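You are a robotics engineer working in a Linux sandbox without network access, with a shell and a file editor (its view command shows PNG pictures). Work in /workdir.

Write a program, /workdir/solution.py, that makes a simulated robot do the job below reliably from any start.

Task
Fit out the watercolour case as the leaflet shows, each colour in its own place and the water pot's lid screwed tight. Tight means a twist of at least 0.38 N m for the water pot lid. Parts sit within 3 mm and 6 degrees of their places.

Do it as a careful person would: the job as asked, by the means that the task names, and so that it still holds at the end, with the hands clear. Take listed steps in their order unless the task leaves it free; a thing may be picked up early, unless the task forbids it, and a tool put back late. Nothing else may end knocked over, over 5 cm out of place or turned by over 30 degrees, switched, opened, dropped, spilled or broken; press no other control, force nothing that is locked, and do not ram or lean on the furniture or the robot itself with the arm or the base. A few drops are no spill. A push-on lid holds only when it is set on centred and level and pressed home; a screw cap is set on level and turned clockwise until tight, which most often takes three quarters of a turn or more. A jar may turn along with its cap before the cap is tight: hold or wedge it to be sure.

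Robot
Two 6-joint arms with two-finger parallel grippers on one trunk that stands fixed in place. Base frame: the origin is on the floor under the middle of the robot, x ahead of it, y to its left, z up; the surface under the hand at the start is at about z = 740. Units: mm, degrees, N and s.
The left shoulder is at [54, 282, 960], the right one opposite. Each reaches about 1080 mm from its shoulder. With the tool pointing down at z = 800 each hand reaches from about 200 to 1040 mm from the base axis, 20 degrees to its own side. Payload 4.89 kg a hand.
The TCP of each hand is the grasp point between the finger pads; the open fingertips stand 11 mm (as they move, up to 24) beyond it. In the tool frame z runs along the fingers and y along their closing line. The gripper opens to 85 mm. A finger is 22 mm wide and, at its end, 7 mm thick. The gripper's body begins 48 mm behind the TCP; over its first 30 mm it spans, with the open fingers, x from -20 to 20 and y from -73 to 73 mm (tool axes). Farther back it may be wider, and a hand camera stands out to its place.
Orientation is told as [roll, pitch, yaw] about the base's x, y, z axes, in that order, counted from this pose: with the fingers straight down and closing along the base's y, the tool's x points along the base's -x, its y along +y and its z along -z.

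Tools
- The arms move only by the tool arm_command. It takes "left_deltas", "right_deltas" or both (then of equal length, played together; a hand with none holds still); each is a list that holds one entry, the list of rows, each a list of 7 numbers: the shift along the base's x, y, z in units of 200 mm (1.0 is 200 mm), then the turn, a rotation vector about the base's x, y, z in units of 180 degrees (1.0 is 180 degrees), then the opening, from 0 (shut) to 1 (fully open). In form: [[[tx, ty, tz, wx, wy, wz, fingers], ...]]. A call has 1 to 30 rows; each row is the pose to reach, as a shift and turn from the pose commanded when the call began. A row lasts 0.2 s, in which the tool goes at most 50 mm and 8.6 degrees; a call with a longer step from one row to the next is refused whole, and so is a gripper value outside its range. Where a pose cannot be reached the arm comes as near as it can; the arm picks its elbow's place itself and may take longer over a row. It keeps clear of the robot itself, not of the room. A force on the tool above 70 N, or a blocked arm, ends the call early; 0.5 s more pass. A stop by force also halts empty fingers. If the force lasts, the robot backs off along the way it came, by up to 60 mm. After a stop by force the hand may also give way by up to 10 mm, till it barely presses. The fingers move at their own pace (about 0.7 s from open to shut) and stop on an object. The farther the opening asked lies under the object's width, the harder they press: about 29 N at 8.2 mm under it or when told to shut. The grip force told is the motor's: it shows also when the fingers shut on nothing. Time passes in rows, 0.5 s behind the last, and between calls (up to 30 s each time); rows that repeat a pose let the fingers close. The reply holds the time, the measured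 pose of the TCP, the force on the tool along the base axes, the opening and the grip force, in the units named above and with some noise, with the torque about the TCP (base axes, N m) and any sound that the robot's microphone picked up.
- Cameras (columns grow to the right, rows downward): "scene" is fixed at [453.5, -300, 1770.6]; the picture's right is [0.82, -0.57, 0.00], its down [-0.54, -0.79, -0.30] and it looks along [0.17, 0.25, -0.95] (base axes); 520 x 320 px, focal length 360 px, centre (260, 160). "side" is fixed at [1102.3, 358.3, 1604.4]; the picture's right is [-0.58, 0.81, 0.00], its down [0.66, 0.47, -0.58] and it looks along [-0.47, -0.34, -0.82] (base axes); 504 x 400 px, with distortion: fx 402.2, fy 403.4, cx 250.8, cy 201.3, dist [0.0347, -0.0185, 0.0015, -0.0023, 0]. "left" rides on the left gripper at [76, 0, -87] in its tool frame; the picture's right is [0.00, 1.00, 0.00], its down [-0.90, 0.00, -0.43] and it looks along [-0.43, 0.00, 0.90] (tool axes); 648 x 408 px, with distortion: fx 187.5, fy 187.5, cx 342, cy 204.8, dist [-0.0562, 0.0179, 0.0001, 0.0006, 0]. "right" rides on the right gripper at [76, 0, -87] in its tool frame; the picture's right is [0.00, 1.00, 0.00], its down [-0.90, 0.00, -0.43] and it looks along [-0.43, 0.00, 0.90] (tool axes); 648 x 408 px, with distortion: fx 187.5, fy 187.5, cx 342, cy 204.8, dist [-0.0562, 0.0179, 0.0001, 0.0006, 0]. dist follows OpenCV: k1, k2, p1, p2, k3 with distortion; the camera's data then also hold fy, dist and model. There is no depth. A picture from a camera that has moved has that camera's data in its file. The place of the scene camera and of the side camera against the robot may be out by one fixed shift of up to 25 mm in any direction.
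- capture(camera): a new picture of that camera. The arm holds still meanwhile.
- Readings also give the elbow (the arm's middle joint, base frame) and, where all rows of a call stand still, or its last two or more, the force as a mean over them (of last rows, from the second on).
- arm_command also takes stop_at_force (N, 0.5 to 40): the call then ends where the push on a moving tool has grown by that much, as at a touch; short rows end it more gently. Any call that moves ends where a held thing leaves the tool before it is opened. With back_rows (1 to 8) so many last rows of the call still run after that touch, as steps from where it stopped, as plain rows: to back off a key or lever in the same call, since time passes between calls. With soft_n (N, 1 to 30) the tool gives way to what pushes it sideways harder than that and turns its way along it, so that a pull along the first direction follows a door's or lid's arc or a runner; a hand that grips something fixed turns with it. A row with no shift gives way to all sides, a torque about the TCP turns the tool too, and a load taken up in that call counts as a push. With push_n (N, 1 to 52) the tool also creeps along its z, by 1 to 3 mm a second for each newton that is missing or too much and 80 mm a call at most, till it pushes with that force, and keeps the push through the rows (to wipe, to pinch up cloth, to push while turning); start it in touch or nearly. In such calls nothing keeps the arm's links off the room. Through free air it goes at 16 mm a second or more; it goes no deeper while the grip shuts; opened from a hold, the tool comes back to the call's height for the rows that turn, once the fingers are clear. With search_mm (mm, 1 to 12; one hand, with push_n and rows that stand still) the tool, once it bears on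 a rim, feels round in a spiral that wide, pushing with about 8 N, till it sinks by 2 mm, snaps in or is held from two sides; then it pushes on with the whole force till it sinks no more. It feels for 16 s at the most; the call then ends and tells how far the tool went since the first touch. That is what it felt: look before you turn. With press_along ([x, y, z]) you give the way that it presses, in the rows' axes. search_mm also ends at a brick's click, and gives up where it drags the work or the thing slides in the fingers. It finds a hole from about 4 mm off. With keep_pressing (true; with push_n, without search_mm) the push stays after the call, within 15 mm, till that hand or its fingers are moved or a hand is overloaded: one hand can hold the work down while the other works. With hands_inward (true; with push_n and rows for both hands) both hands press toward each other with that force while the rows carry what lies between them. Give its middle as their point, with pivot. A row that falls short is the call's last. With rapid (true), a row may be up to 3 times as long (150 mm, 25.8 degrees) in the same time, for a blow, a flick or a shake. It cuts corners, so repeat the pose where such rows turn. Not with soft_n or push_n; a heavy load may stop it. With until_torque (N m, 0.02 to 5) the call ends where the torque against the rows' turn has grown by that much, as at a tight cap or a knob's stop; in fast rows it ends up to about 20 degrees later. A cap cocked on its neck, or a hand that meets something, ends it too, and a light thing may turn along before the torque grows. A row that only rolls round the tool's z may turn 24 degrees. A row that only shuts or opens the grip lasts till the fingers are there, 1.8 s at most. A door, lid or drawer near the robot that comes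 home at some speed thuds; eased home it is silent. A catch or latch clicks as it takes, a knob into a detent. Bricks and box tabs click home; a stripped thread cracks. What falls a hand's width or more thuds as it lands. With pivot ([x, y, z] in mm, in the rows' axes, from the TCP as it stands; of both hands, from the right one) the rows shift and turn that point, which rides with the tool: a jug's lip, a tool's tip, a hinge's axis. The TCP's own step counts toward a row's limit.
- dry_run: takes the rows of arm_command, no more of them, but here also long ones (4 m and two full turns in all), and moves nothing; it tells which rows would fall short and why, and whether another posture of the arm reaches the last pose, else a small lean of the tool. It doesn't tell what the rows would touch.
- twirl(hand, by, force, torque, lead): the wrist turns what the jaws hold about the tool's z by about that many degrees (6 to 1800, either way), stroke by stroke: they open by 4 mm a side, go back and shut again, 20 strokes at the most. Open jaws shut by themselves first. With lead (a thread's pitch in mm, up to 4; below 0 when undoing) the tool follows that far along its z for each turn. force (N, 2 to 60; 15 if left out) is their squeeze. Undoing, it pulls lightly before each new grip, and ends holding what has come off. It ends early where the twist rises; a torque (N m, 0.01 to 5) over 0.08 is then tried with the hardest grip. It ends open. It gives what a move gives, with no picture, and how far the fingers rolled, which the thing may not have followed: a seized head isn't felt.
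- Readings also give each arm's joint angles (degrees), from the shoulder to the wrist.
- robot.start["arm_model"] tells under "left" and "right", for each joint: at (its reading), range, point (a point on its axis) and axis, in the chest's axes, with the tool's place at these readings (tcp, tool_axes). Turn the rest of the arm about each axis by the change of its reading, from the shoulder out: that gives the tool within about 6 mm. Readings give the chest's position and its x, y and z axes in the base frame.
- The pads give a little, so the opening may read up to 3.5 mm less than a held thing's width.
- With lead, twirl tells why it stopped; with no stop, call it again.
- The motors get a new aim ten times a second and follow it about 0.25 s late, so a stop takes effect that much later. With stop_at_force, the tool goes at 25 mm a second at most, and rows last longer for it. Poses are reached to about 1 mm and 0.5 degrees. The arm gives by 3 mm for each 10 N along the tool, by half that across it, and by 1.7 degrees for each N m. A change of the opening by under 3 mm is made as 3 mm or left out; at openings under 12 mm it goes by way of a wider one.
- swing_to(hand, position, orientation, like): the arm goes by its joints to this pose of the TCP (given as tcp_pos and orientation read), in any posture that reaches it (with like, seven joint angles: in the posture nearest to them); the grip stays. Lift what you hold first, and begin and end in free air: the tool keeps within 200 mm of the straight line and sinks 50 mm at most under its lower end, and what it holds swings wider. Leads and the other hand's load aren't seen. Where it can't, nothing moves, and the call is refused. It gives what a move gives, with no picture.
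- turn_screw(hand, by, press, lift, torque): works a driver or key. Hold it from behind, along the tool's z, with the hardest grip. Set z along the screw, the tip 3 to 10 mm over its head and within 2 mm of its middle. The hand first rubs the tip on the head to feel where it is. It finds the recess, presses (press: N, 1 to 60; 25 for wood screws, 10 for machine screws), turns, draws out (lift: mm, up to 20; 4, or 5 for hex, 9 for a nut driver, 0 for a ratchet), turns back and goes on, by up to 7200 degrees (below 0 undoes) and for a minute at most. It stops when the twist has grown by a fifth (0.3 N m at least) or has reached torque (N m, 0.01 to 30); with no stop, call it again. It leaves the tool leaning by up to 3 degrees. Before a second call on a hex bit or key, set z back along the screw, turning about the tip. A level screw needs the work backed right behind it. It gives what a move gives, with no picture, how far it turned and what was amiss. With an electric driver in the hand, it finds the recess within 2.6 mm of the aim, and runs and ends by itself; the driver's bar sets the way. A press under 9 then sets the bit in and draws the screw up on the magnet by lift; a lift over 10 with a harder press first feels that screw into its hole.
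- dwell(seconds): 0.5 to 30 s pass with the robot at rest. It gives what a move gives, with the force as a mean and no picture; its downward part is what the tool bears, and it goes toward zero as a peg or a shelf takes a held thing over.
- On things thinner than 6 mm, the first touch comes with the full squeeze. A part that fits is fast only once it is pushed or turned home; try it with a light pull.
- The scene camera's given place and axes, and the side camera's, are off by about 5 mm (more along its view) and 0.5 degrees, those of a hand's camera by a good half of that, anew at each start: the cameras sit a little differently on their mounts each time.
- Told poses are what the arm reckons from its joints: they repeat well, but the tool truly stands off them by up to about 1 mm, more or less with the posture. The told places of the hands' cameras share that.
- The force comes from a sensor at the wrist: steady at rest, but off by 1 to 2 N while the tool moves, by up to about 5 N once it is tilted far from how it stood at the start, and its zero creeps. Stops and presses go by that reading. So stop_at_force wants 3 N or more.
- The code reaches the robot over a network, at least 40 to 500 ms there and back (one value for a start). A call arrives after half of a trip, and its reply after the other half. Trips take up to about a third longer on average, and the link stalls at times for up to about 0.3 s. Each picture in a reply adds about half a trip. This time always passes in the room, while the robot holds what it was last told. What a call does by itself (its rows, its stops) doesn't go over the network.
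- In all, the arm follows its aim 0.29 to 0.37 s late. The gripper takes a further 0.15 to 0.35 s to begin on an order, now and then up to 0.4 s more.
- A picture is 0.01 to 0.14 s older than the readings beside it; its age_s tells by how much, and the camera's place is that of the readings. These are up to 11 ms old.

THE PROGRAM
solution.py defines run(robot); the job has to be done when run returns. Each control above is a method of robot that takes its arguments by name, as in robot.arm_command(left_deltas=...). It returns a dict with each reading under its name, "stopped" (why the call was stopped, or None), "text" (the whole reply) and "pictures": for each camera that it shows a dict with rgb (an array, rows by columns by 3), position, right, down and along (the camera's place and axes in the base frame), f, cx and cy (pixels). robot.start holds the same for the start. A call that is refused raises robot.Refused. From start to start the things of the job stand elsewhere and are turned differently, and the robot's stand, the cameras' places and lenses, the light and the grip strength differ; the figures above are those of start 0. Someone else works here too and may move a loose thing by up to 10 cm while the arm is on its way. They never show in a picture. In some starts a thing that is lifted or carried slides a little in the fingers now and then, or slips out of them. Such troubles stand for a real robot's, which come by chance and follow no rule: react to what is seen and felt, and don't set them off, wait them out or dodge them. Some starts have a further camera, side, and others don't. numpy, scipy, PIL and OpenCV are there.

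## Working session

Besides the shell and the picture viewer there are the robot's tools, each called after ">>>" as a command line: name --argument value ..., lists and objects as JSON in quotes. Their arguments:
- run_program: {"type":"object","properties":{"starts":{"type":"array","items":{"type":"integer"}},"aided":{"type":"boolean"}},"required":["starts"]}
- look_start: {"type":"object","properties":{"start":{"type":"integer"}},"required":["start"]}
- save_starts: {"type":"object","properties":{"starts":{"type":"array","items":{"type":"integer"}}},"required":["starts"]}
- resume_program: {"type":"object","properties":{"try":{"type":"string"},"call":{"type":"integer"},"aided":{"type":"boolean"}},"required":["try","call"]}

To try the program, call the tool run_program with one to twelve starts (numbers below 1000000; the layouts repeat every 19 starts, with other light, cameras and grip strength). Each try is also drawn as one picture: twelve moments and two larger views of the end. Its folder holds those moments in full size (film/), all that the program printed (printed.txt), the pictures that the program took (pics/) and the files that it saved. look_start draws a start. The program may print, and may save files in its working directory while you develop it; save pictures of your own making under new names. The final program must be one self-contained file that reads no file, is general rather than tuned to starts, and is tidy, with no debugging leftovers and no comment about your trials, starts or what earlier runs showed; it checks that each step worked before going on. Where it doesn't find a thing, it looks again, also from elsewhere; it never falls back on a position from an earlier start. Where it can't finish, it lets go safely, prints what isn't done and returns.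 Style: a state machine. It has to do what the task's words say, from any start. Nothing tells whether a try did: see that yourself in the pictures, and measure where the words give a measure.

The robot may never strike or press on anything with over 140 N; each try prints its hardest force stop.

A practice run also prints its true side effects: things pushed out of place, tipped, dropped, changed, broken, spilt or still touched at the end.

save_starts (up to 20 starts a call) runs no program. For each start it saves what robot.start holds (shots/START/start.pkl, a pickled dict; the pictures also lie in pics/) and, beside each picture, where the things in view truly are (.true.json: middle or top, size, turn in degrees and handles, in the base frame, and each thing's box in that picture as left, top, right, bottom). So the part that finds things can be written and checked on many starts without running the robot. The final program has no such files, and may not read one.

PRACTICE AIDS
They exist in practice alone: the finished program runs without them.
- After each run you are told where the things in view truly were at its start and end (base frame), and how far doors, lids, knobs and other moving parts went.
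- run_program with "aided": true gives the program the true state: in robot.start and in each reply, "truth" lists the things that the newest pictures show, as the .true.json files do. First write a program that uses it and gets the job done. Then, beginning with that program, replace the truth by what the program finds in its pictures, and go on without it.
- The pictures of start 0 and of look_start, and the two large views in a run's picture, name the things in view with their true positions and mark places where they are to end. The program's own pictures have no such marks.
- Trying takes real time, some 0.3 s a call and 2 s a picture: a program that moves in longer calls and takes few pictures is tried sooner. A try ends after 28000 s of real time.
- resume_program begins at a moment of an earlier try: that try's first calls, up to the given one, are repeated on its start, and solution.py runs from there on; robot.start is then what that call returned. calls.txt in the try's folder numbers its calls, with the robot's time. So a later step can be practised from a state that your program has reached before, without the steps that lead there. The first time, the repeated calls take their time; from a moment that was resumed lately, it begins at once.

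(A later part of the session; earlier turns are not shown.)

```bash
cd /workdir; cat src/4_vision.py src/5_recognise.py
```

```text
# ---------------------------------------------------------------- seeing

FINGER_ROW = 224


def sample(image, pixels):
    """The image at these (column, row) places."""
    at = [pixels[..., 1], pixels[..., 0]]
    if image.ndim == 2:
        return map_coordinates(image, at, np.float32, order=1, mode='nearest')
    return np.stack([sample(image[..., c], pixels) for c in range(image.shape[2])], -1)


def edge_field(rgb):
    """Edge directions as doubled-angle vectors: long at a clear edge, whatever its polarity."""
    r, g, b = cv2.split(np.log(cv2.GaussianBlur(np.float32(rgb), (0, 0), 0.7) + 25))
    total = 0
    for channel in ((r + g + b) / 3, 1.5 * (r - b), 2 * g - r - b):
        dy, dx = np.gradient(channel)
        total = total + (dx + 1j * dy) ** 2
    peak = cv2.dilate(np.abs(total).astype(np.float32), np.ones((3, 3)))
    return (total / (peak + 0.035 ** 2)).astype(np.complex64)


class View:
    """One picture with its camera, the boxes of the hand in front of it, and the mat's colour."""

    def __init__(self, picture, mount, blocks, wood):
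        u, _, vt = np.linalg.svd(np.array([picture['right'], picture['down'], picture['along']], float).T)
        self.told = shift(picture['position'])
        self.told[:3, :3] = u @ vt
        self.focal = np.array([picture['f'], picture.get('fy', picture['f'])])
        self.centre = np.array([picture['cx'], picture['cy']])
        self.dist = picture.get('dist', np.zeros(5))
        self.rgb = np.ascontiguousarray(picture['rgb'], np.uint8)
        self.blocks, self.wood = blocks, wood
        self.maps = {}
        self.mount(mount)

    def mount(self, correction):
        self.pose = self.told @ correction
        self.eye = place_of(self.pose)

    def project(self, points):
        """Pixels of the points, and which of them lie in the picture."""
        local = (points - self.eye) @ self.pose[:3, :3]
        depth = np.maximum(local[..., 2], 1)
        x, y = local[..., 0] / depth, local[..., 1] / depth
        k1, k2, p1, p2, k3 = self.dist
        r2 = np.minimum(x * x + y * y, 4)
        gain = 1 + r2 * (k1 + r2 * (k2 + r2 * k3))
        bent = np.stack([x * gain + 2 * p1 * x * y + p2 * (r2 + 2 * x * x),
                         y * gain + 2 * p2 * x * y + p1 * (r2 + 2 * y * y)], -1)
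        pixels = bent * self.focal + self.centre
        (rows, columns, _), column, row = self.rgb.shape, pixels[..., 0], pixels[..., 1]
        inside = (r2 < 2.4) & (depth > 15) & (column > 4) & (row > 4) & (column < columns - 5) & (row < rows - 5)
        return pixels, inside

    def slope(self, points):
        """Pixels per mm along the base's axes, as N x 2 x 3."""
        pixels = self.project(points[:, None] + 0.05 * np.eye(4, 3))[0]
        return (pixels[:, :3] - pixels[:, 3:]).swapaxes(1, 2) / 0.05

    def sees(self, points):
        points = np.atleast_2d(points)
        return self.project(points)[1] & ~hidden(self.eye, points, self.blocks)

    def colour(self, points):
        return np.median(sample(self.rgb, self.project(points)[0]), 0)

    def ceiling(self):
        """The level at which each channel clips."""
        if 'ceiling' not in self.maps:
            self.maps['ceiling'] = np.percentile(self.rgb[::2, ::2].reshape(-1, 3), 99.9, axis=0)
        return self.maps['ceiling']

    def tint(self, name):
        if name not in self.maps:
            r, g, b = cv2.split(cv2.GaussianBlur(np.float32(self.rgb), (0, 0), 0.6))
            wr, wg, wb = map(float, self.wood)
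            if name == 'wood':
                value = r - 0.8 * b
            elif name == 'white':
                value = 1.5 * (np.minimum(np.minimum(r, g), b) - 0.7 * wb / wr * np.maximum(np.maximum(r, g), b))
            elif name == 'grey':
                value = 150 * np.log((b + 3) / (r + 3) * wr / wb).clip(0, 0.4) * (4 * r / wr - 1.6).clip(0, 1)
            elif name == 'red':
                value = wg / wr * r - g
            elif name == 'yellow':
                value = np.maximum(1.5 * (wb / wg * g - b), 2.5 * (np.minimum(r, g) - 220))
            else:
                value = 1.5 * (b - wb / wr * r)
            self.maps[name] = value
        return self.maps[name]

    def edges(self):
        if 'edges' not in self.maps:
            self.maps['edges'] = edge_field(self.rgb)
        return self.maps['edges']


def match_edges(shape, pose, view, reach, blocks):
    """Seeks the shape's edges in a view, within reach pixels of where the pose puts them.

    Gives the points in sight, their pixel shift per mm, the offsets found and which were found.
    """
    step = shape.steps(pose[None], view.eye)[0]
    points = carry(pose, shape.points[step != 0])
    tangents = shape.tangents[step != 0] @ pose[:3, :3].T * step[step != 0, None]
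    sight = points - view.eye
    margin = np.linalg.norm(sight, axis=1, keepdims=True) / view.focal[0]
    outside = points - 2 * margin * unit(np.cross(tangents, sight))
    pixels, keep = view.project(points)
    if shape.blocks:
        keep &= ~hidden(view.eye, outside + sight, view.blocks + blocks + moved(pose, shape.blocks))
        keep &= ~hidden(view.eye, points - 0.5 * unit(sight), moved(pose, shape.blocks))
    else:
        keep &= ~hidden(view.eye, outside - 2 * unit(sight), view.blocks + blocks)
    points, pixels = points[keep], pixels[keep]
    slope = view.slope(points)
    along = unit(np.einsum('nij,nj->ni', slope, tangents[keep]))
    across = along[:, ::-1] * [1, -1]
    stations = np.arange(-reach - 1, reach + 1.01, 0.5)
    strip = pixels[:, None, None] + stations[:, None, None] * across[:, None, None] \
        + np.array([-1, 0, 1])[:, None] * along[:, None, None]
    profile = sample(view.tint(shape.tint), strip).mean(2)
    rise, stations = profile[:, 2:] - profile[:, :-2], stations[1:-1]
    before, middle, after = rise[:, :-2], rise[:, 1:-1], rise[:, 2:]
    peaks = (middle >= before) & (middle >= after) & (middle > 2.5)
    best = np.argmax(peaks * np.sqrt(np.abs(middle)) * np.exp(-(stations[1:-1] / reach) ** 2), 1)
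    a, b, c, found = (m[np.arange(len(best)), best] for m in (before, middle, after, peaks))
    offsets = stations[best + 1] + 0.25 * (a - c) / np.minimum(a - 2 * b + c, -1e-6)
    return points, np.einsum('ni,nij->nj', across, slope), np.where(found, offsets, 0), found


def rigid_rows(points, gains, frame):
    """Pixel shifts per mm and per degree of a motion in this frame."""
    gains = gains @ frame[:3, :3]
    return np.hstack([gains, np.radians(np.cross(carry(inverse(frame), points), gains))])


def motion(vector):
    return shift(vector[:3]) @ turn(vector[3:])


def robust_step(rows, offsets, state, spread, scale):
    """The change of state that explains the offsets, with outliers weighed down."""
    prior = np.diag(1 / np.square(spread))
    change, weights = np.zeros(len(state)), 1 / (1 + (offsets / (2 * scale)) ** 2)
    for _ in range(5):
        weighed = rows.T * weights
        change = np.linalg.solve(weighed @ rows + prior, weighed @ offsets - prior @ state)
        weights = 1 / (1 + ((offsets - rows @ change) / scale) ** 2)
    return change


def fit(shape, pose, views, spread, blocks=(), axes=np.eye(4), reaches=(4, 3, 2, 2)):
    """Refines a pose; spread tells how free it is along and about the axes.

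    Gives the pose and the share of the shape's edges that are seen where it puts them.
    """
    frame = put_at(axes, place_of(pose))
    start, state, share = inverse(frame) @ pose, np.zeros(6), 0.0
    for reach in reaches if views else ():
        matches = [match_edges(shape, pose, view, reach, list(blocks)) for view in views]
        points, gains, offsets, found = (np.concatenate(m) for m in zip(*matches))
        if found.sum() < 8:
            return pose, 0.0
        rows = rigid_rows(points[found], gains[found], put_at(frame, place_of(pose)))
        change = robust_step(rows, offsets[found], state, spread, reach / 4)
        state += change
        pose = frame @ motion(state) @ start
        share = np.exp(-(offsets[found] - rows @ change) ** 2).sum() / (len(found) + 4)
    return pose, share


def best_of(fits):
    return max(fits, key=lambda result: result[1])


def calibrate(case, views):
    """Finds the case and how the camera sits on its mount, from views in differing attitudes."""
    spread = [30, 30, 0.3, 0.02, 0.02, 10, 1, 1, 1, 0.1, 0.1, 0.1]
    start, state, share = case, np.zeros(12), 0.0
    for reach in (9, 7, 5, 4, 3, 2, 2):
        rows, offsets, total = [], [], 0
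        for view in views:
            points, gains, offset, found = match_edges(CASE, case, view, reach, [])
            rows.append(np.hstack([rigid_rows(points, gains, case), -rigid_rows(points, gains, view.pose)])[found])
            offsets.append(offset[found])
            total += len(found)
        rows, offsets = np.vstack(rows), np.concatenate(offsets)
        change = robust_step(rows, offsets, state, spread, reach / 4)
        state += change
        case, mount = start @ motion(state[:6]), motion(state[6:])
        for view in views:
            view.mount(mount)
        share = np.exp(-(offsets - rows @ change) ** 2).sum() / (total + 4)
    return case, mount, share


def has_hue(colours, wood, hues):
    """Which colours differ from wood and lie in these ranges."""
    logs = np.log((colours + 3.0) / wood)
    green, blue = logs[..., 1] - logs[..., 0], logs[..., 2] - logs[..., 0]
    fits = np.hypot(green, blue) > 0.2
    for value, (low, high) in zip((green, blue, logs[..., 2]), hues):
        fits &= (low < value) & (value < high)
    return fits


def plan_maps(views, area, z, cell, hues):
    """The views' edges on a level plane, and where they show these hues; columns run along x, rows along y."""
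    x0, x1, y0, y1 = area
    x, y = np.meshgrid(np.arange(x0, x1, cell), np.arange(y0, y1, cell))
    points = np.stack([x, y, np.full(x.shape, z)], -1)
    edges, patches, weights = 0, np.zeros(x.shape), 1e-3
    for view in views:
        pixels, inside = view.project(points)
        inside &= pixels[..., 1] < FINGER_ROW
        sight = points - view.eye
        weight = inside * (200 * sight[..., 2] / np.einsum('ijk,ijk->ij', sight, sight)) ** 2
        picture = cv2.remap(view.rgb, pixels.astype(np.float32), None, cv2.INTER_LINEAR,
                            borderMode=cv2.BORDER_REPLICATE)
        edges, weights = edges + weight * edge_field(picture), weights + weight
        if hues:
            patches += weight * has_hue(picture, view.wood, hues)
    return edges / weights, patches / weights


def spot(shape, views, area, z, yaws, cell, hues=None):
    """Yields poses of an upright shape whose origin lies at height z, the likeliest first."""
    step = shape.steps(np.eye(4)[None], Z * 1e5)[0]
    upper = (step != 0) & (shape.points[:, 2] > shape.points[step != 0, 2].max() - 11)
    points, tangents = shape.points[upper], shape.tangents[upper]
    field, patches = plan_maps(views, area, z + points[:, 2].mean(), cell, hues)
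    parts = [cv2.GaussianBlur(part.astype(np.float32), (0, 0), 1.0) for part in (field.real, field.imag)]
    radius = int(np.linalg.norm(points[:, :2], axis=1).max() / cell) + 1
    scores = []
    for yaw in yaws:
        column, row = np.round(carry(spin(yaw), points)[:, :2] / cell).astype(int).T + radius
        kernel = np.zeros((2 * radius + 1,) * 2, np.complex64)
        np.add.at(kernel, (row, column), -(carry(spin(yaw), tangents) @ [1, 1j, 0]) ** 2 / len(points))
        scores.append(sum(cv2.filter2D(part, -1, k.copy(), borderType=cv2.BORDER_CONSTANT)
                          for part, k in zip(parts, (kernel.real, kernel.imag))))
    girth = np.abs(points[:, :2]).max(0).min()
    best, which = np.max(scores, 0) + 0.25 * cv2.GaussianBlur(patches, (0, 0), 0.7 * girth / cell), np.argmax(scores, 0)
    while best.max() > 0:
        row, column = np.unravel_index(best.argmax(), best.shape)
        yield shift(area[0] + column * cell, area[2] + row * cell, z) @ spin(yaws[which[row, column]])
        cv2.circle(best, (int(column), int(row)), int(20 / cell), -1.0, -1)


def edge_scores(shape, poses, views):
    """How well each of many poses lines up with the edges in the views."""
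    every = max(1, len(shape.points) // 56)
    middle = np.median(place_of(poses), 0)
    points = np.vstack([shape.points[::every].T, np.ones(len(shape.points[::every]))])
    relative = poses[:, :3] - shift(middle)[:3] * [0, 0, 0, 1]
    total = 0
    for view in views:
        slope = view.slope(middle[None])[0]
        plane = slope[0] + 1j * slope[1]
        nearness = view.pose[:3, 2] / ((middle - view.eye) @ view.pose[:3, 2])
        pixels = view.project(middle)[0] @ [1, 1j] + plane @ relative @ points / (1 + nearness @ relative @ points)
        rows, columns = view.rgb.shape[:2]
        edges = view.edges()[np.clip(pixels.imag + 0.5, 0, rows - 1).astype(int),
                             np.clip(pixels.real + 0.5, 0, columns - 1).astype(int)]
        along = plane @ poses[:, :3, :3] @ shape.tangents[::every].T
        length = np.abs(along) + 1e-6
        agree = -(edges * np.conj(along) ** 2).real / length - 0.2 * length
        total = total + (agree * (shape.steps(poses, view.eye, every) != 0)).sum(1) / np.linalg.norm(slope[0])
    return total


def search(kind, middle, levels, views):
    """The pose of a part that lies in any attitude near this point, on one of these levels."""
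    rng, count = np.random.default_rng(0), 1500
    lean = unit(rng.normal(size=(count, 3)) * [1, 1, 0]) * rng.uniform(0, 1, (count, 1))
    lean[:count // 2] = 0
    chances = (1, 0, 0) if kind.size[0] > 100 else (0.65, 0.3, 0.05) if kind is PAN else (0.8, 0.05, 0.15)
    lying = np.array([0 * X, 90 * Y, 90 * X])[rng.choice(3, count, p=chances)]
    attitude = Rotation.from_rotvec(rng.uniform(0, 360, (count, 1)) * Z, degrees=True) \
        * Rotation.from_rotvec(lean * min(45, 1400 / kind.size.max()), degrees=True) \
        * Rotation.from_rotvec(lying, degrees=True)
    poses = np.tile(np.eye(4), (count, 1, 1))
    poses[:, :3, :3] = attitude.as_matrix()
    poses[:, :2, 3] = middle[:2] + rng.normal(0, 4, (count, 2))
    poses[:, 2, 3] = rng.choice(levels, count) + kind.height(poses)
    for keep, reach in ((80, 1.8), (40, 1.2), (20, 0.7), (10, 0.4)):
        best = poses[np.argsort(-edge_scores(kind.shape, poses, views))[:keep]]
        tries = np.repeat(best, 10, 0)
        jitter = Rotation.from_rotvec(rng.normal(0, 120 / kind.size.max() * reach, (len(tries), 3)), degrees=True)
        tries[:, :3, :3] = jitter.as_matrix() @ tries[:, :3, :3]
        tries[:, :3, 3] += rng.normal(0, 0.8 * reach, (len(tries), 3))
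        poses = np.vstack([best, tries])
    return poses[edge_scores(kind.shape, poses, views).argmax()]


def face_points(kind, pose):
    """Points about the middle of a part's top."""
    return carry(pose, stack((rectangle(*kind.size[:2] / 6), kind.size[2] / 2), ([[0, 0]], kind.size[2] / 2)))


def hue_fits(kind, pose, views):
    """Whether most views show the kind's hue on some of the part at this pose."""
    points = carry(pose, skin([(np.eye(4), kind.size / 2 - 1)], kind.size.min() / 3))
    return np.median([has_hue(sample(v.rgb, v.project(points)[0]), v.wood, kind.hues).mean() for v in views]) > 0.1


def shows_white(pan, views):
    """Whether there is a white rim or wall at this pose."""
    points = carry(pan, skin([(np.eye(4), PAN.size / 2 - 1)], 3))
    whiteness = [sample(view.tint('white'), view.project(points)[0]) / view.wood[2] for view in views]
    return np.median(np.percentile(whiteness, 90, axis=1)) > 0.58


def paint_costs(pan, views):
    """How badly each paint explains the pan's top, for any light, glare and clipping; None if unseen."""
    upness = max(0.0, pan[2, 2])
    light, glare = np.reshape(np.meshgrid(np.linspace(-3, 3, 19), np.linspace(0, 1.5, 16) ** 2), (2, -1, 1, 1))
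    shade = (0.62 + 0.38 * upness) * np.exp(light * (0.3 - 0.15 * upness))
    paints = np.array([*PAINTS.values(), SHADED_WHITE])
    shown = ((paints * shade) ** 2.2 + glare * np.array([1, 1.3, 1.75]) ** 2.2) ** (1 / 2.2)
    costs = []
    for view in views:
        if unit(view.eye - place_of(pan)) @ pan[:3, 2] > 0.28:
            miss = (np.minimum(shown * view.wood, view.ceiling()) - view.colour(face_points(PAN, pan))) \
                / (0.06 * view.wood.mean())
            cost = (np.square(miss).sum(2) + light[:, 0] ** 2 + 4 * glare[:, 0]).min(0)
            cost[0] = min(cost[0], cost[-1] + 12 * upness ** 2)
            costs.append(np.log1p(cost[:-1] / 4))
    return np.mean(costs, 0) if costs else None


def is_coloured(costs):
    """Whether a reading shows a paint that can't be taken for the pan's own white."""
    return costs is not None and costs.argmin() not in PALE


def both_ways_up(pose):
    return [pose, pose @ turn(180 * Y)]


def same_box(pose):
    """The poses in which a part fills the same box."""
    return [pose @ turn(180 * axis) for axis in (0 * X, X, Y, Z)]


def turn_paint_up(pan, views):
    """The pan's pose, turned over if its other face shows a colour, and how well each paint suits its top."""
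    readings = [(pose, paint_costs(pose, views)) for pose in both_ways_up(pan)]
    coloured = [(pose, costs) for pose, costs in readings if is_coloured(costs)]
    return min(coloured, key=lambda c: c[1].min() - c[1][0]) if coloured else readings[0]


def lying_flat(kind, pose, levels):
    """The nearest pose in which a part lies flat on one of these levels."""
    up = pose[2, :3]
    axis = np.eye(3)[np.abs(up).argmax()] * np.sign(up[np.abs(up).argmax()])
    if kind.is_round and abs(up[2]) < 0.7:
        axis = up * [1, 1, 0]
    flat = put_at(swing(pose[:3, :3] @ axis, Z) @ pose, place_of(pose))
    flat[2, 3] = min(levels + kind.height(flat), key=lambda z: abs(z - pose[2, 3]))
    return flat


def apart(kind, a, b):
    """How far any corner of a part lies apart in two poses."""
    return np.linalg.norm(corners(a, kind.size / 2) - corners(b, kind.size / 2), axis=1).max()


def settle(kind, shape, pose, views, levels, blocks):
    """Fits a part as lying flat and as leaning; flat counts unless leaning explains clearly more."""
    lean = 8 if kind.size[0] < 100 else 1.5
    free, free_share = fit(shape, pose, views, [3, 3, 3, lean, lean, 8], blocks, reaches=(5, 3, 2, 2))
    flat = lying_flat(kind, free, levels)
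    flat, flat_share = fit(shape, flat, views, [3, 3, 0.01, 0.01, 0.01, 8], blocks, reaches=(3, 2, 2))
    leaning = apart(kind, flat, free) > 3.5 and tilt_of(flat @ inverse(free)) > 0.7 * lean
    can_roll = kind.is_round and abs(flat[2, 2]) < 0.5
    doubt = 1.1 if can_roll or leaning and len(levels) > 1 else 1.3 if leaning else 1.6
    return (free, free_share) if free_share > doubt * flat_share else (flat, flat_share)


Sighting = namedtuple('Sighting', 'share pose paint')
LEAST_SHARE, SURE_SHARE, CLEAR_SHARE = 0.35, 0.55, 0.7


def slide_into_tint(kind, pose, views):
    """A long part's pose, shifted along it to where most of its length shows its tint."""
    half, shifts = int(kind.size[0] / 2), np.arange(-90, 91)
    points = carry(pose, [[x, y, kind.size[2] / 4] for x in range(-half - 90, half + 91)
                          for y in kind.size[1] * np.array([-0.25, 0, 0.25])])
    votes = 0
    for view in views:
        seen, tints = view.sees(points), sample(view.tint(kind.shape.tint), view.project(points)[0])
        level = max(10, np.percentile(tints * seen, 75))
        votes = votes + seen * (np.clip(tints / level, 0, 0.6) - 0.3)
    totals = np.convolve(votes.reshape(-1, 3).sum(1), np.ones(2 * half + 1), 'valid')
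    return pose @ shift(shifts[np.argmax(totals - 0.02 * np.abs(shifts))] * X)


def lid_end(pose, views):
    """How much more of the shut pot shows blue toward the top of this pose than toward its bottom."""
    body = stack(*((circle(20, 12), z) for z in (-19, -14, 14, 19)))
    ends = stack(*((circle(10, 6), z) for z in (-22, 22)))
    local, normals = np.vstack([body, ends]), np.vstack([body * [1, 1, 0], ends * Z]) @ pose[:3, :3].T
    points, votes = carry(pose, local), 0
    for view in views:
        facing = (unit(view.eye - points) * unit(normals)).sum(1) > 0.4
        blue = has_hue(sample(view.rgb, view.project(points)[0]), view.wood, BLUE)
        votes += (facing * (blue - 0.5) * np.sign(local[:, 2])).sum()
    return votes


def examine(kind, pose, views, levels, blocks):
    """Fits a part from a pose that is nearly right, and tells which way up it is."""
    if kind is PAN:
        pose, paint = turn_paint_up(pose, views)
        pose, share = settle(kind, PAINTED_PAN if is_coloured(paint) else PAN.shape, pose, views, levels, blocks)
        return Sighting(share * (share > CLEAR_SHARE or shows_white(pose, views)), *turn_paint_up(pose, views))
    starts = [pose]
    if kind.size[0] > 100:
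        spread, ends = [4, 4, 1, 0.1, 0.1, 3], (0, 180) if kind is BRUSH else (0,)
        pose = slide_into_tint(kind, fit(kind.shape, pose, views, spread, blocks, reaches=(4, 2))[0], views)
        starts = [best_of(fit(kind.shape, pose @ spin(yaw), views, spread, blocks, reaches=(4, 2)) for yaw in ends)[0]]
    elif kind is SHUT_POT:
        starts = [max(both_ways_up(pose), key=lambda start: lid_end(start, views))]
    elif kind in (POT, DISH):
        starts = both_ways_up(pose)
    fits = [settle(kind, kind.shape, start, views, levels, blocks) for start in starts]
    pose, share = max(fits, key=lambda result: result[1] * (1 + 0.1 * result[0][2, 2]))
    return Sighting(share * hue_fits(kind, pose, views), pose, None)


def locate(kind, guess, views, levels, blocks):
    """The best account of a part that lies near a guessed pose; only pans are apt to lie tumbled."""
    first = examine(kind, guess, views, levels, blocks)
    if first.share > CLEAR_SHARE:
        return first
    found = same_box(search(kind, place_of(guess), levels, views))
    second = examine(kind, min(found, key=(lambda p: angle_apart(p, guess)) if kind is PAN else tilt_of),
                     views, levels, blocks)
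    doubt = 1.3 if kind is not PAN and tilt_of(second.pose) > tilt_of(first.pose) + 45 else 1.05
    return second if second.share > doubt * first.share else first


def cake_sign(pan, view):
    """How clearly a pale pan shows a cake inside its near rim, by a dark line or a tinge; over 1 is clear."""
    sight = (view.eye - place_of(pan)) @ pan[:3, :3]
    near = np.abs(sight[:2]).argmax()
    outward, along = np.eye(3)[near] * np.sign(sight[near]), np.eye(3)[1 - near]
    half = PAN.size / 2
    points = (half[near] - np.arange(-2, 5, 0.2))[:, None] * outward + 6 * np.sign(sight[2]) * Z \
        + np.linspace(-0.6, 0.6, 21)[:, None, None] * half[1 - near] * along
    colours = sample(view.rgb, view.project(carry(pan, points))[0]).mean(0) + 1
    profile, coolness = colours.mean(1), np.log(colours[:, 2] / colours[:, 0])
    banks = np.minimum(np.maximum.accumulate(profile), np.maximum.accumulate(profile[::-1])[::-1])
    return max((1 - profile / banks)[10:28].max() / 0.04, (coolness[10:28].max() - coolness[-4:].mean()) / 0.4)
```

```bash
cd /workdir; cat src/6_scene.py
```

```text
# ---------------------------------------------------------------- what is where



class Part:
    """A part as last seen. A pan's step follows from its colour, so it may change."""

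    def __init__(self, step):
        self.step, self.kind = step, step.kind
        self.pose, self.share, self.tries = None, 0.0, 0
        self.seated = self.is_tight = self.in_the_way = False
        self.paint, self.cake_signs, self.pieces, self.misses = None, [None, None], [], []

    def blocks(self):
        return [] if self.pose is None else moved(self.pose, self.kind.body)

    def shape(self):
        return PAINTED_PAN if self.kind is PAN and self.colour() > 0 else self.kind.shape

    def colour(self):
        return list(PAINTS).index(self.step.name.split()[0])

    def is_pale(self):
        return self.kind is PAN and not is_coloured(self.paint)

    def shows_cake(self):
        """Whether a close look found a cake of paint on this pan's top."""
        top, bottom = self.cake_signs
        return top is not None and (top > 1 or bottom is not None and top >= bottom)

    def is_doubtful(self):
        """Whether this is a pan that has yet to show its paint from above."""
        return self.kind is PAN and (self.paint is None or self.is_pale() and not self.shows_cake())

    def is_ready(self):
        """Whether nothing is left to do with this part but to seat it."""
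        return not (self.is_doubtful() or self.kind is LID or self.kind is SHUT_POT and not self.is_tight)

    def is_miscast(self):
        """Whether this is a pan that was dealt a colour which suits it badly."""
        return self.kind is PAN and not self.is_doubtful() and self.paint[self.colour()] > self.paint.min() + 1

    def colour_costs(self):
        """How badly this pan, as it was seen, would fill the place of each colour."""
        if self.pose is None:
            return np.ones(len(PAINTS))
        costs = np.minimum(BLANK_COSTS if self.paint is None else self.paint, 1.5 if self.is_doubtful() else 3)
        return costs - 5 * self.share - 0.05 * np.eye(len(PAINTS))[self.colour()]

    def looks_right(self, pose, views):
        """Whether the views show this part's colour at a pose."""
        if self.kind is not PAN:
            return hue_fits(self.kind, pose, views)
        costs = paint_costs(pose, views)
        return costs is not None and costs[self.colour()] < costs.min() + 0.6

    def take(self, sighting):
        if self.pose is not None and self.pose[:3, 2] @ sighting.pose[:3, 2] < 0:
            self.turn_over()
        paint = sighting.paint if tilt_of(sighting.pose) < 45 else None
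        self.paint = paint if paint is None or self.paint is None else (self.paint + 2 * paint) / 3
        self.pose, self.share = sighting.pose, sighting.share

    def turn_over(self):
        self.pose, self.paint, self.cake_signs = self.pose @ turn(180 * Y), None, self.cake_signs[::-1]


class Scene:
    """The work station, the case and the parts."""

    def __init__(self, case):
        self.station = self.case = case
        self.parts = [Part(step) for step in LEAFLET]
        self.refuted = []

    def is_in_case(self, pose):
        return not Obstacles(moved(self.case, [CASE_OUTLINE])).clear(place_of(pose), 1)

    def levels_at(self, kind, pose):
        """The heights of what a part may lie on there."""
        beyond = (np.abs(place_of(inverse(self.station @ MAT[0]) @ pose)) - MAT[1])[:2].max()
        if self.is_in_case(pose):
            levels = [FLOOR, FLOOR + (6 if kind is BRUSH else 3)]
        else:
            levels = [0] * int(beyond < kind.size.max() / 2) + [-MAT_THICKNESS] * int(beyond > -15) \
                + [REST_HEIGHT] * (kind is BRUSH)
        return self.station[2, 3] + np.array(levels)

    def best_views(self, views, pose, count=4):
        """The nearest views that show a place and its surroundings."""
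        around = place_of(pose) + 18 * np.array([X, -X, Y, -Y])
        pots = [b for part in self.of_kind(POT) + self.of_kind(SHUT_POT) for b in part.blocks()]
        screens = moved(self.station, LEAFLET_STAND + [TUB]) + [b for b in pots if distance(b[0], pose) > 22]
        showing = (v for v in views if v.sees(around).all() and not hidden(v.eye, place_of(pose)[None], screens)[0])
        return sorted(showing, key=lambda v: np.linalg.norm(v.eye - place_of(pose)))[:count]

    def of_kind(self, kind):
        return [part for part in self.parts if part.kind is kind]

    def part_blocks(self, but=None):
        return [b for part in self.parts if part is not but for b in part.blocks()]

    def standing(self, but=None):
        """Everything that stands on the table or the mat."""
        return moved(self.station, FURNITURE) + moved(self.case, CASE.blocks + [CASE_FLOOR]) + self.part_blocks(but)

    def obstacles(self, but=None, extra=()):
        return Obstacles(moved(shift(-Z) @ self.station, [TABLE, MAT]) + self.standing(but) + list(extra))

    def screens(self, part, point):
        """What may hide the edges of a part near this point."""
        blocks = moved(self.station, [MAT] + LEAFLET_STAND) + moved(self.case, CASE.blocks) \
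            + [b for other in self.parts if other is not part and other.kind is not RAIL for b in other.blocks()]
        return [b for b in blocks if Obstacles([b]).clear(point, 2) and not Obstacles([b]).clear(point, 90)]

    def seat(self, part):
        return self.case @ part.step.seat

    def nearest_seat(self, part):
        seats = (self.seat(part) @ spin(yaw) for yaw in part.kind.turns)
        return min(seats, key=lambda seat: angle_apart(seat, part.pose))

    def misfit(self, part, pose):
        """How far a pose is from the part's seat; from 1 on, the part would lie on or beside the seat's rim."""
        seat = self.nearest_seat(part)
        if part.kind.is_round:
            angle = tilt_of(pose)
        elif part.kind is BRUSH:
            angle = angle_between(pose[:3, 0], seat[:3, 0])
        else:
            angle = angle_apart(seat, pose)
        rise = pose[2, 3] - seat[2, 3]
        return max(distance(pose, seat) / 3, rise / 2.5, min(rise, angle / 7), angle / 18)

    def is_seated(self, part, views):
        """Whether the views show the part in its seat, and no pose out of it explains them clearly better."""
        if not part.is_ready() or self.misfit(part, part.pose) > 2:
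            return False
        seat = self.nearest_seat(part)
        shape, blocks = part.shape(), self.screens(part, place_of(seat))
        pose, share = fit(shape, seat, views, [1, 1, 0.1, 0.1, 0.1, 2], blocks, reaches=(4, 3, 2))
        if share < LEAST_SHARE or not part.looks_right(pose, views):
            return False
        starts = [part.pose] + [shift(3.5 * way) @ seat for way in (X, -X, Y, -Y, Z)] if len(views) > 1 else []
        rivals = [fit(shape, start, views, [3, 3, 3, 6, 6, 5], blocks) for start in starts]
        return self.misfit(part, best_of(rivals + [(pose, 1.25 * share)])[0]) < 1

    def bears_pans(self, part):
        return part.kind is RAIL and part.seated and any(
            pan.seated and pan.step.seat[0, 3] == part.step.seat[0, 3] for pan in self.of_kind(PAN))

    def judge(self, part, views):
        """Notes whether a part is seated, and tells it."""
        part.seated = self.is_seated(part, views)
        if part.seated:
            part.pose = self.nearest_seat(part)
        return part.seated

    def join(self, lid):
        """Makes one part of the lid and the pot in its ring; gives it."""
        index, shut = self.parts.index(lid), Part(SHUT_POT_STEP)
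        shut.pieces, self.parts[index - 1:index + 1] = self.parts[index - 1:index + 1], [shut]
        shut.pose = put_at(lid.pose, [*lid.pose[:2, 3], self.seat(shut)[2, 3]])
        return shut

    def split(self, shut):
        """Undoes a joining; gives the lid."""
        index = self.parts.index(shut)
        self.parts[index:index + 1] = shut.pieces
        return shut.pieces[1]

    def refute(self, part):
        """Gives a part's pose up, and distrusts such a sighting from now on."""
        self.refuted.append((part.kind, part.pose))
        part.pose = None

    def reconsider(self):
        """Forgets what was refuted, and takes a shut pot that is lost to have come apart."""
        self.refuted.clear()
        for shut in self.of_kind(SHUT_POT):
            if shut.pose is None:
                self.split(shut)
                for piece in shut.pieces:
                    piece.pose, piece.seated = None, False

    def make_room(self, part):
        """Marks one of the loose parts round a part to be laid aside; another one with each try."""
        near = [other for other in self.parts if other is not part and other.pose is not None and not other.seated
                and not Obstacles(other.blocks()).clear(place_of(part.pose), 55)]
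        if near and not part.in_the_way:
            near[part.tries % len(near)].in_the_way = True
        part.in_the_way = False

    def follow_case(self, views):
        """Updates the case's pose, and that of all that lies in it; tells whether it was seen."""
        if not views:
            return False
        blocks = self.part_blocks()
        case, share = fit(CASE, self.case, views, [3, 3, 0.01, 0.01, 0.01, 0.3 * len(views)], blocks)
        if share < 0.4:
            x, y, z = place_of(self.case)
            yaws = yaw_of(self.case) + np.arange(-40, 41, 2)
            for guess in itertools.islice(spot(CASE, views, (x - 300, x + 300, y - 350, y + 350), z, yaws, 3), 3):
                near = moved(guess @ inverse(self.case), blocks)
                other = fit(CASE, guess, views, [5, 5, 0.01, 0.01, 0.01, 3], near, reaches=(8, 5, 3, 2, 2))
                case, share = best_of([(case, share), other])
        if share < LEAST_SHARE:
            return False
        for part in self.parts:
            if part.seated:
                part.pose = case @ inverse(self.case) @ part.pose
        self.case = case
        return True

    def sight(self, part, guess, views):
        return locate(part.kind, guess, views, self.levels_at(part.kind, guess), self.screens(part, place_of(guess)))

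    def is_taken(self, pose, others):
        """Whether something else is known to be at this place; a seated rail may bear things, all but at its middle."""
        blocks = moved(self.station, LEAFLET_STAND + [TUB]) + moved(self.case, CASE_WALLS)
        for part in self.parts + others:
            blocks += [(part.pose, np.ones(3))] if part.kind is RAIL and part.seated else part.blocks()
        x, y, _ = carry(inverse(self.station), place_of(pose))
        on_table = -204 < x < (200 if abs(y) > 160 else 110) and abs(y) < 540
        return not (on_table and Obstacles(blocks).clear(place_of(pose), 5))

    def guesses(self, kind, views, in_case):
        """Yields poses at which a part of this kind may lie in or beside the case, the likeliest first."""
        ground = corners(*(moved(self.case, [CASE_OUTLINE]) if in_case else moved(self.station, [TABLE]))[0])
        area = np.ravel([(axis.min() - 20, axis.max() + 20) for axis in ground.T[:2]])
        yaws = [0] if kind.is_round else np.arange(0, 180, 4 if kind.size[0] > 100 else 12)
        z = self.station[2, 3] + kind.size[2] / 2 + (8 if kind is BRUSH or in_case else -3)
        spots = spot(kind.shape, views, area, z, yaws, 1.5 if kind is PAN else 2, kind.hues)
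        return (pose for pose in itertools.islice(spots, 400) if self.is_in_case(pose) == in_case)

    def discover(self, step, views, wanted):
        """Parts of this step's kind at places where nothing is known to be, the clearest first."""
        kind, sure, faint = step.kind, [], []
        for in_case, patience in ((False, 25), (True, 8)):
            for guess in self.guesses(kind, views, in_case):
                near = [] if self.is_taken(guess, sure) else self.best_views(views, guess)
                if len(near) > 1 and (kind is PAN or hue_fits(kind, guess, near)):
                    part = Part(step)
                    part.take(self.sight(part, guess, near))
                    part.share -= 0.12 * in_case + 0.15 * sum(other is kind and distance(pose, part.pose) < 12
                                                              for other, pose in self.refuted)
                    patience -= part.share < LEAST_SHARE
                    (sure if part.share > SURE_SHARE and not self.is_taken(part.pose, sure) else faint).append(part)
                if len(sure) >= wanted:
                    return sure
                if patience < 0:
                    break
        for part in sorted(faint, key=lambda part: -part.share):
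            if part.share > LEAST_SHARE and not self.is_taken(part.pose, sure):
                sure.append(part)
        return sure

    def survey(self, views):
        """Checks the parts that the views show from near by, and seeks all that are missing."""
        for part in self.parts:
            near = [] if part.pose is None or self.bears_pans(part) else self.best_views(views, part.pose)
            if len(near) > 1 and np.linalg.norm(near[1].eye - place_of(part.pose)) < 280:
                if not self.judge(part, near):
                    part.take(self.sight(part, part.pose, near))
                    if part.share < LEAST_SHARE:
                        part.pose = None
            if part.pose is None:
                part.paint, part.cake_signs = None, [None, None]
        for kind in (RAIL, BRUSH, SHUT_POT, POT, LID, DISH, SPONGE):
            missing = [part for part in self.of_kind(kind) if part.pose is None]
            for part, found in zip(missing, self.discover(missing[0].step, views, len(missing)) if missing else ()):
                part.pose, part.share = found.pose, found.share
        unclear = [pan for pan in self.of_kind(PAN) if not pan.seated
                   and (pan.is_doubtful() or pan.is_miscast() or pan.share < SURE_SHARE)]
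        self.deal_colours(self.discover(unclear[0].step, views, np.inf) if unclear else [])

    def deal_colours(self, newcomers=()):
        """Gives each free place the pan that suits it best, all things considered; a pan seen before is favoured."""
        places = [i for i, part in enumerate(self.parts) if part.kind is PAN and not part.seated]
        pans = [self.parts[i] for i in places]
        steps, colours = [pan.step for pan in pans], [pan.colour() for pan in pans]
        costs = [pan.colour_costs() - 0.7 * (pan.pose is not None) for pan in pans] \
            + [pan.colour_costs() for pan in newcomers]
        pans += newcomers
        for row, column in zip(*linear_sum_assignment(np.reshape(costs, (-1, len(PAINTS)))[:, colours])):
            pans[row].step, self.parts[places[column]] = steps[column], pans[row]
```

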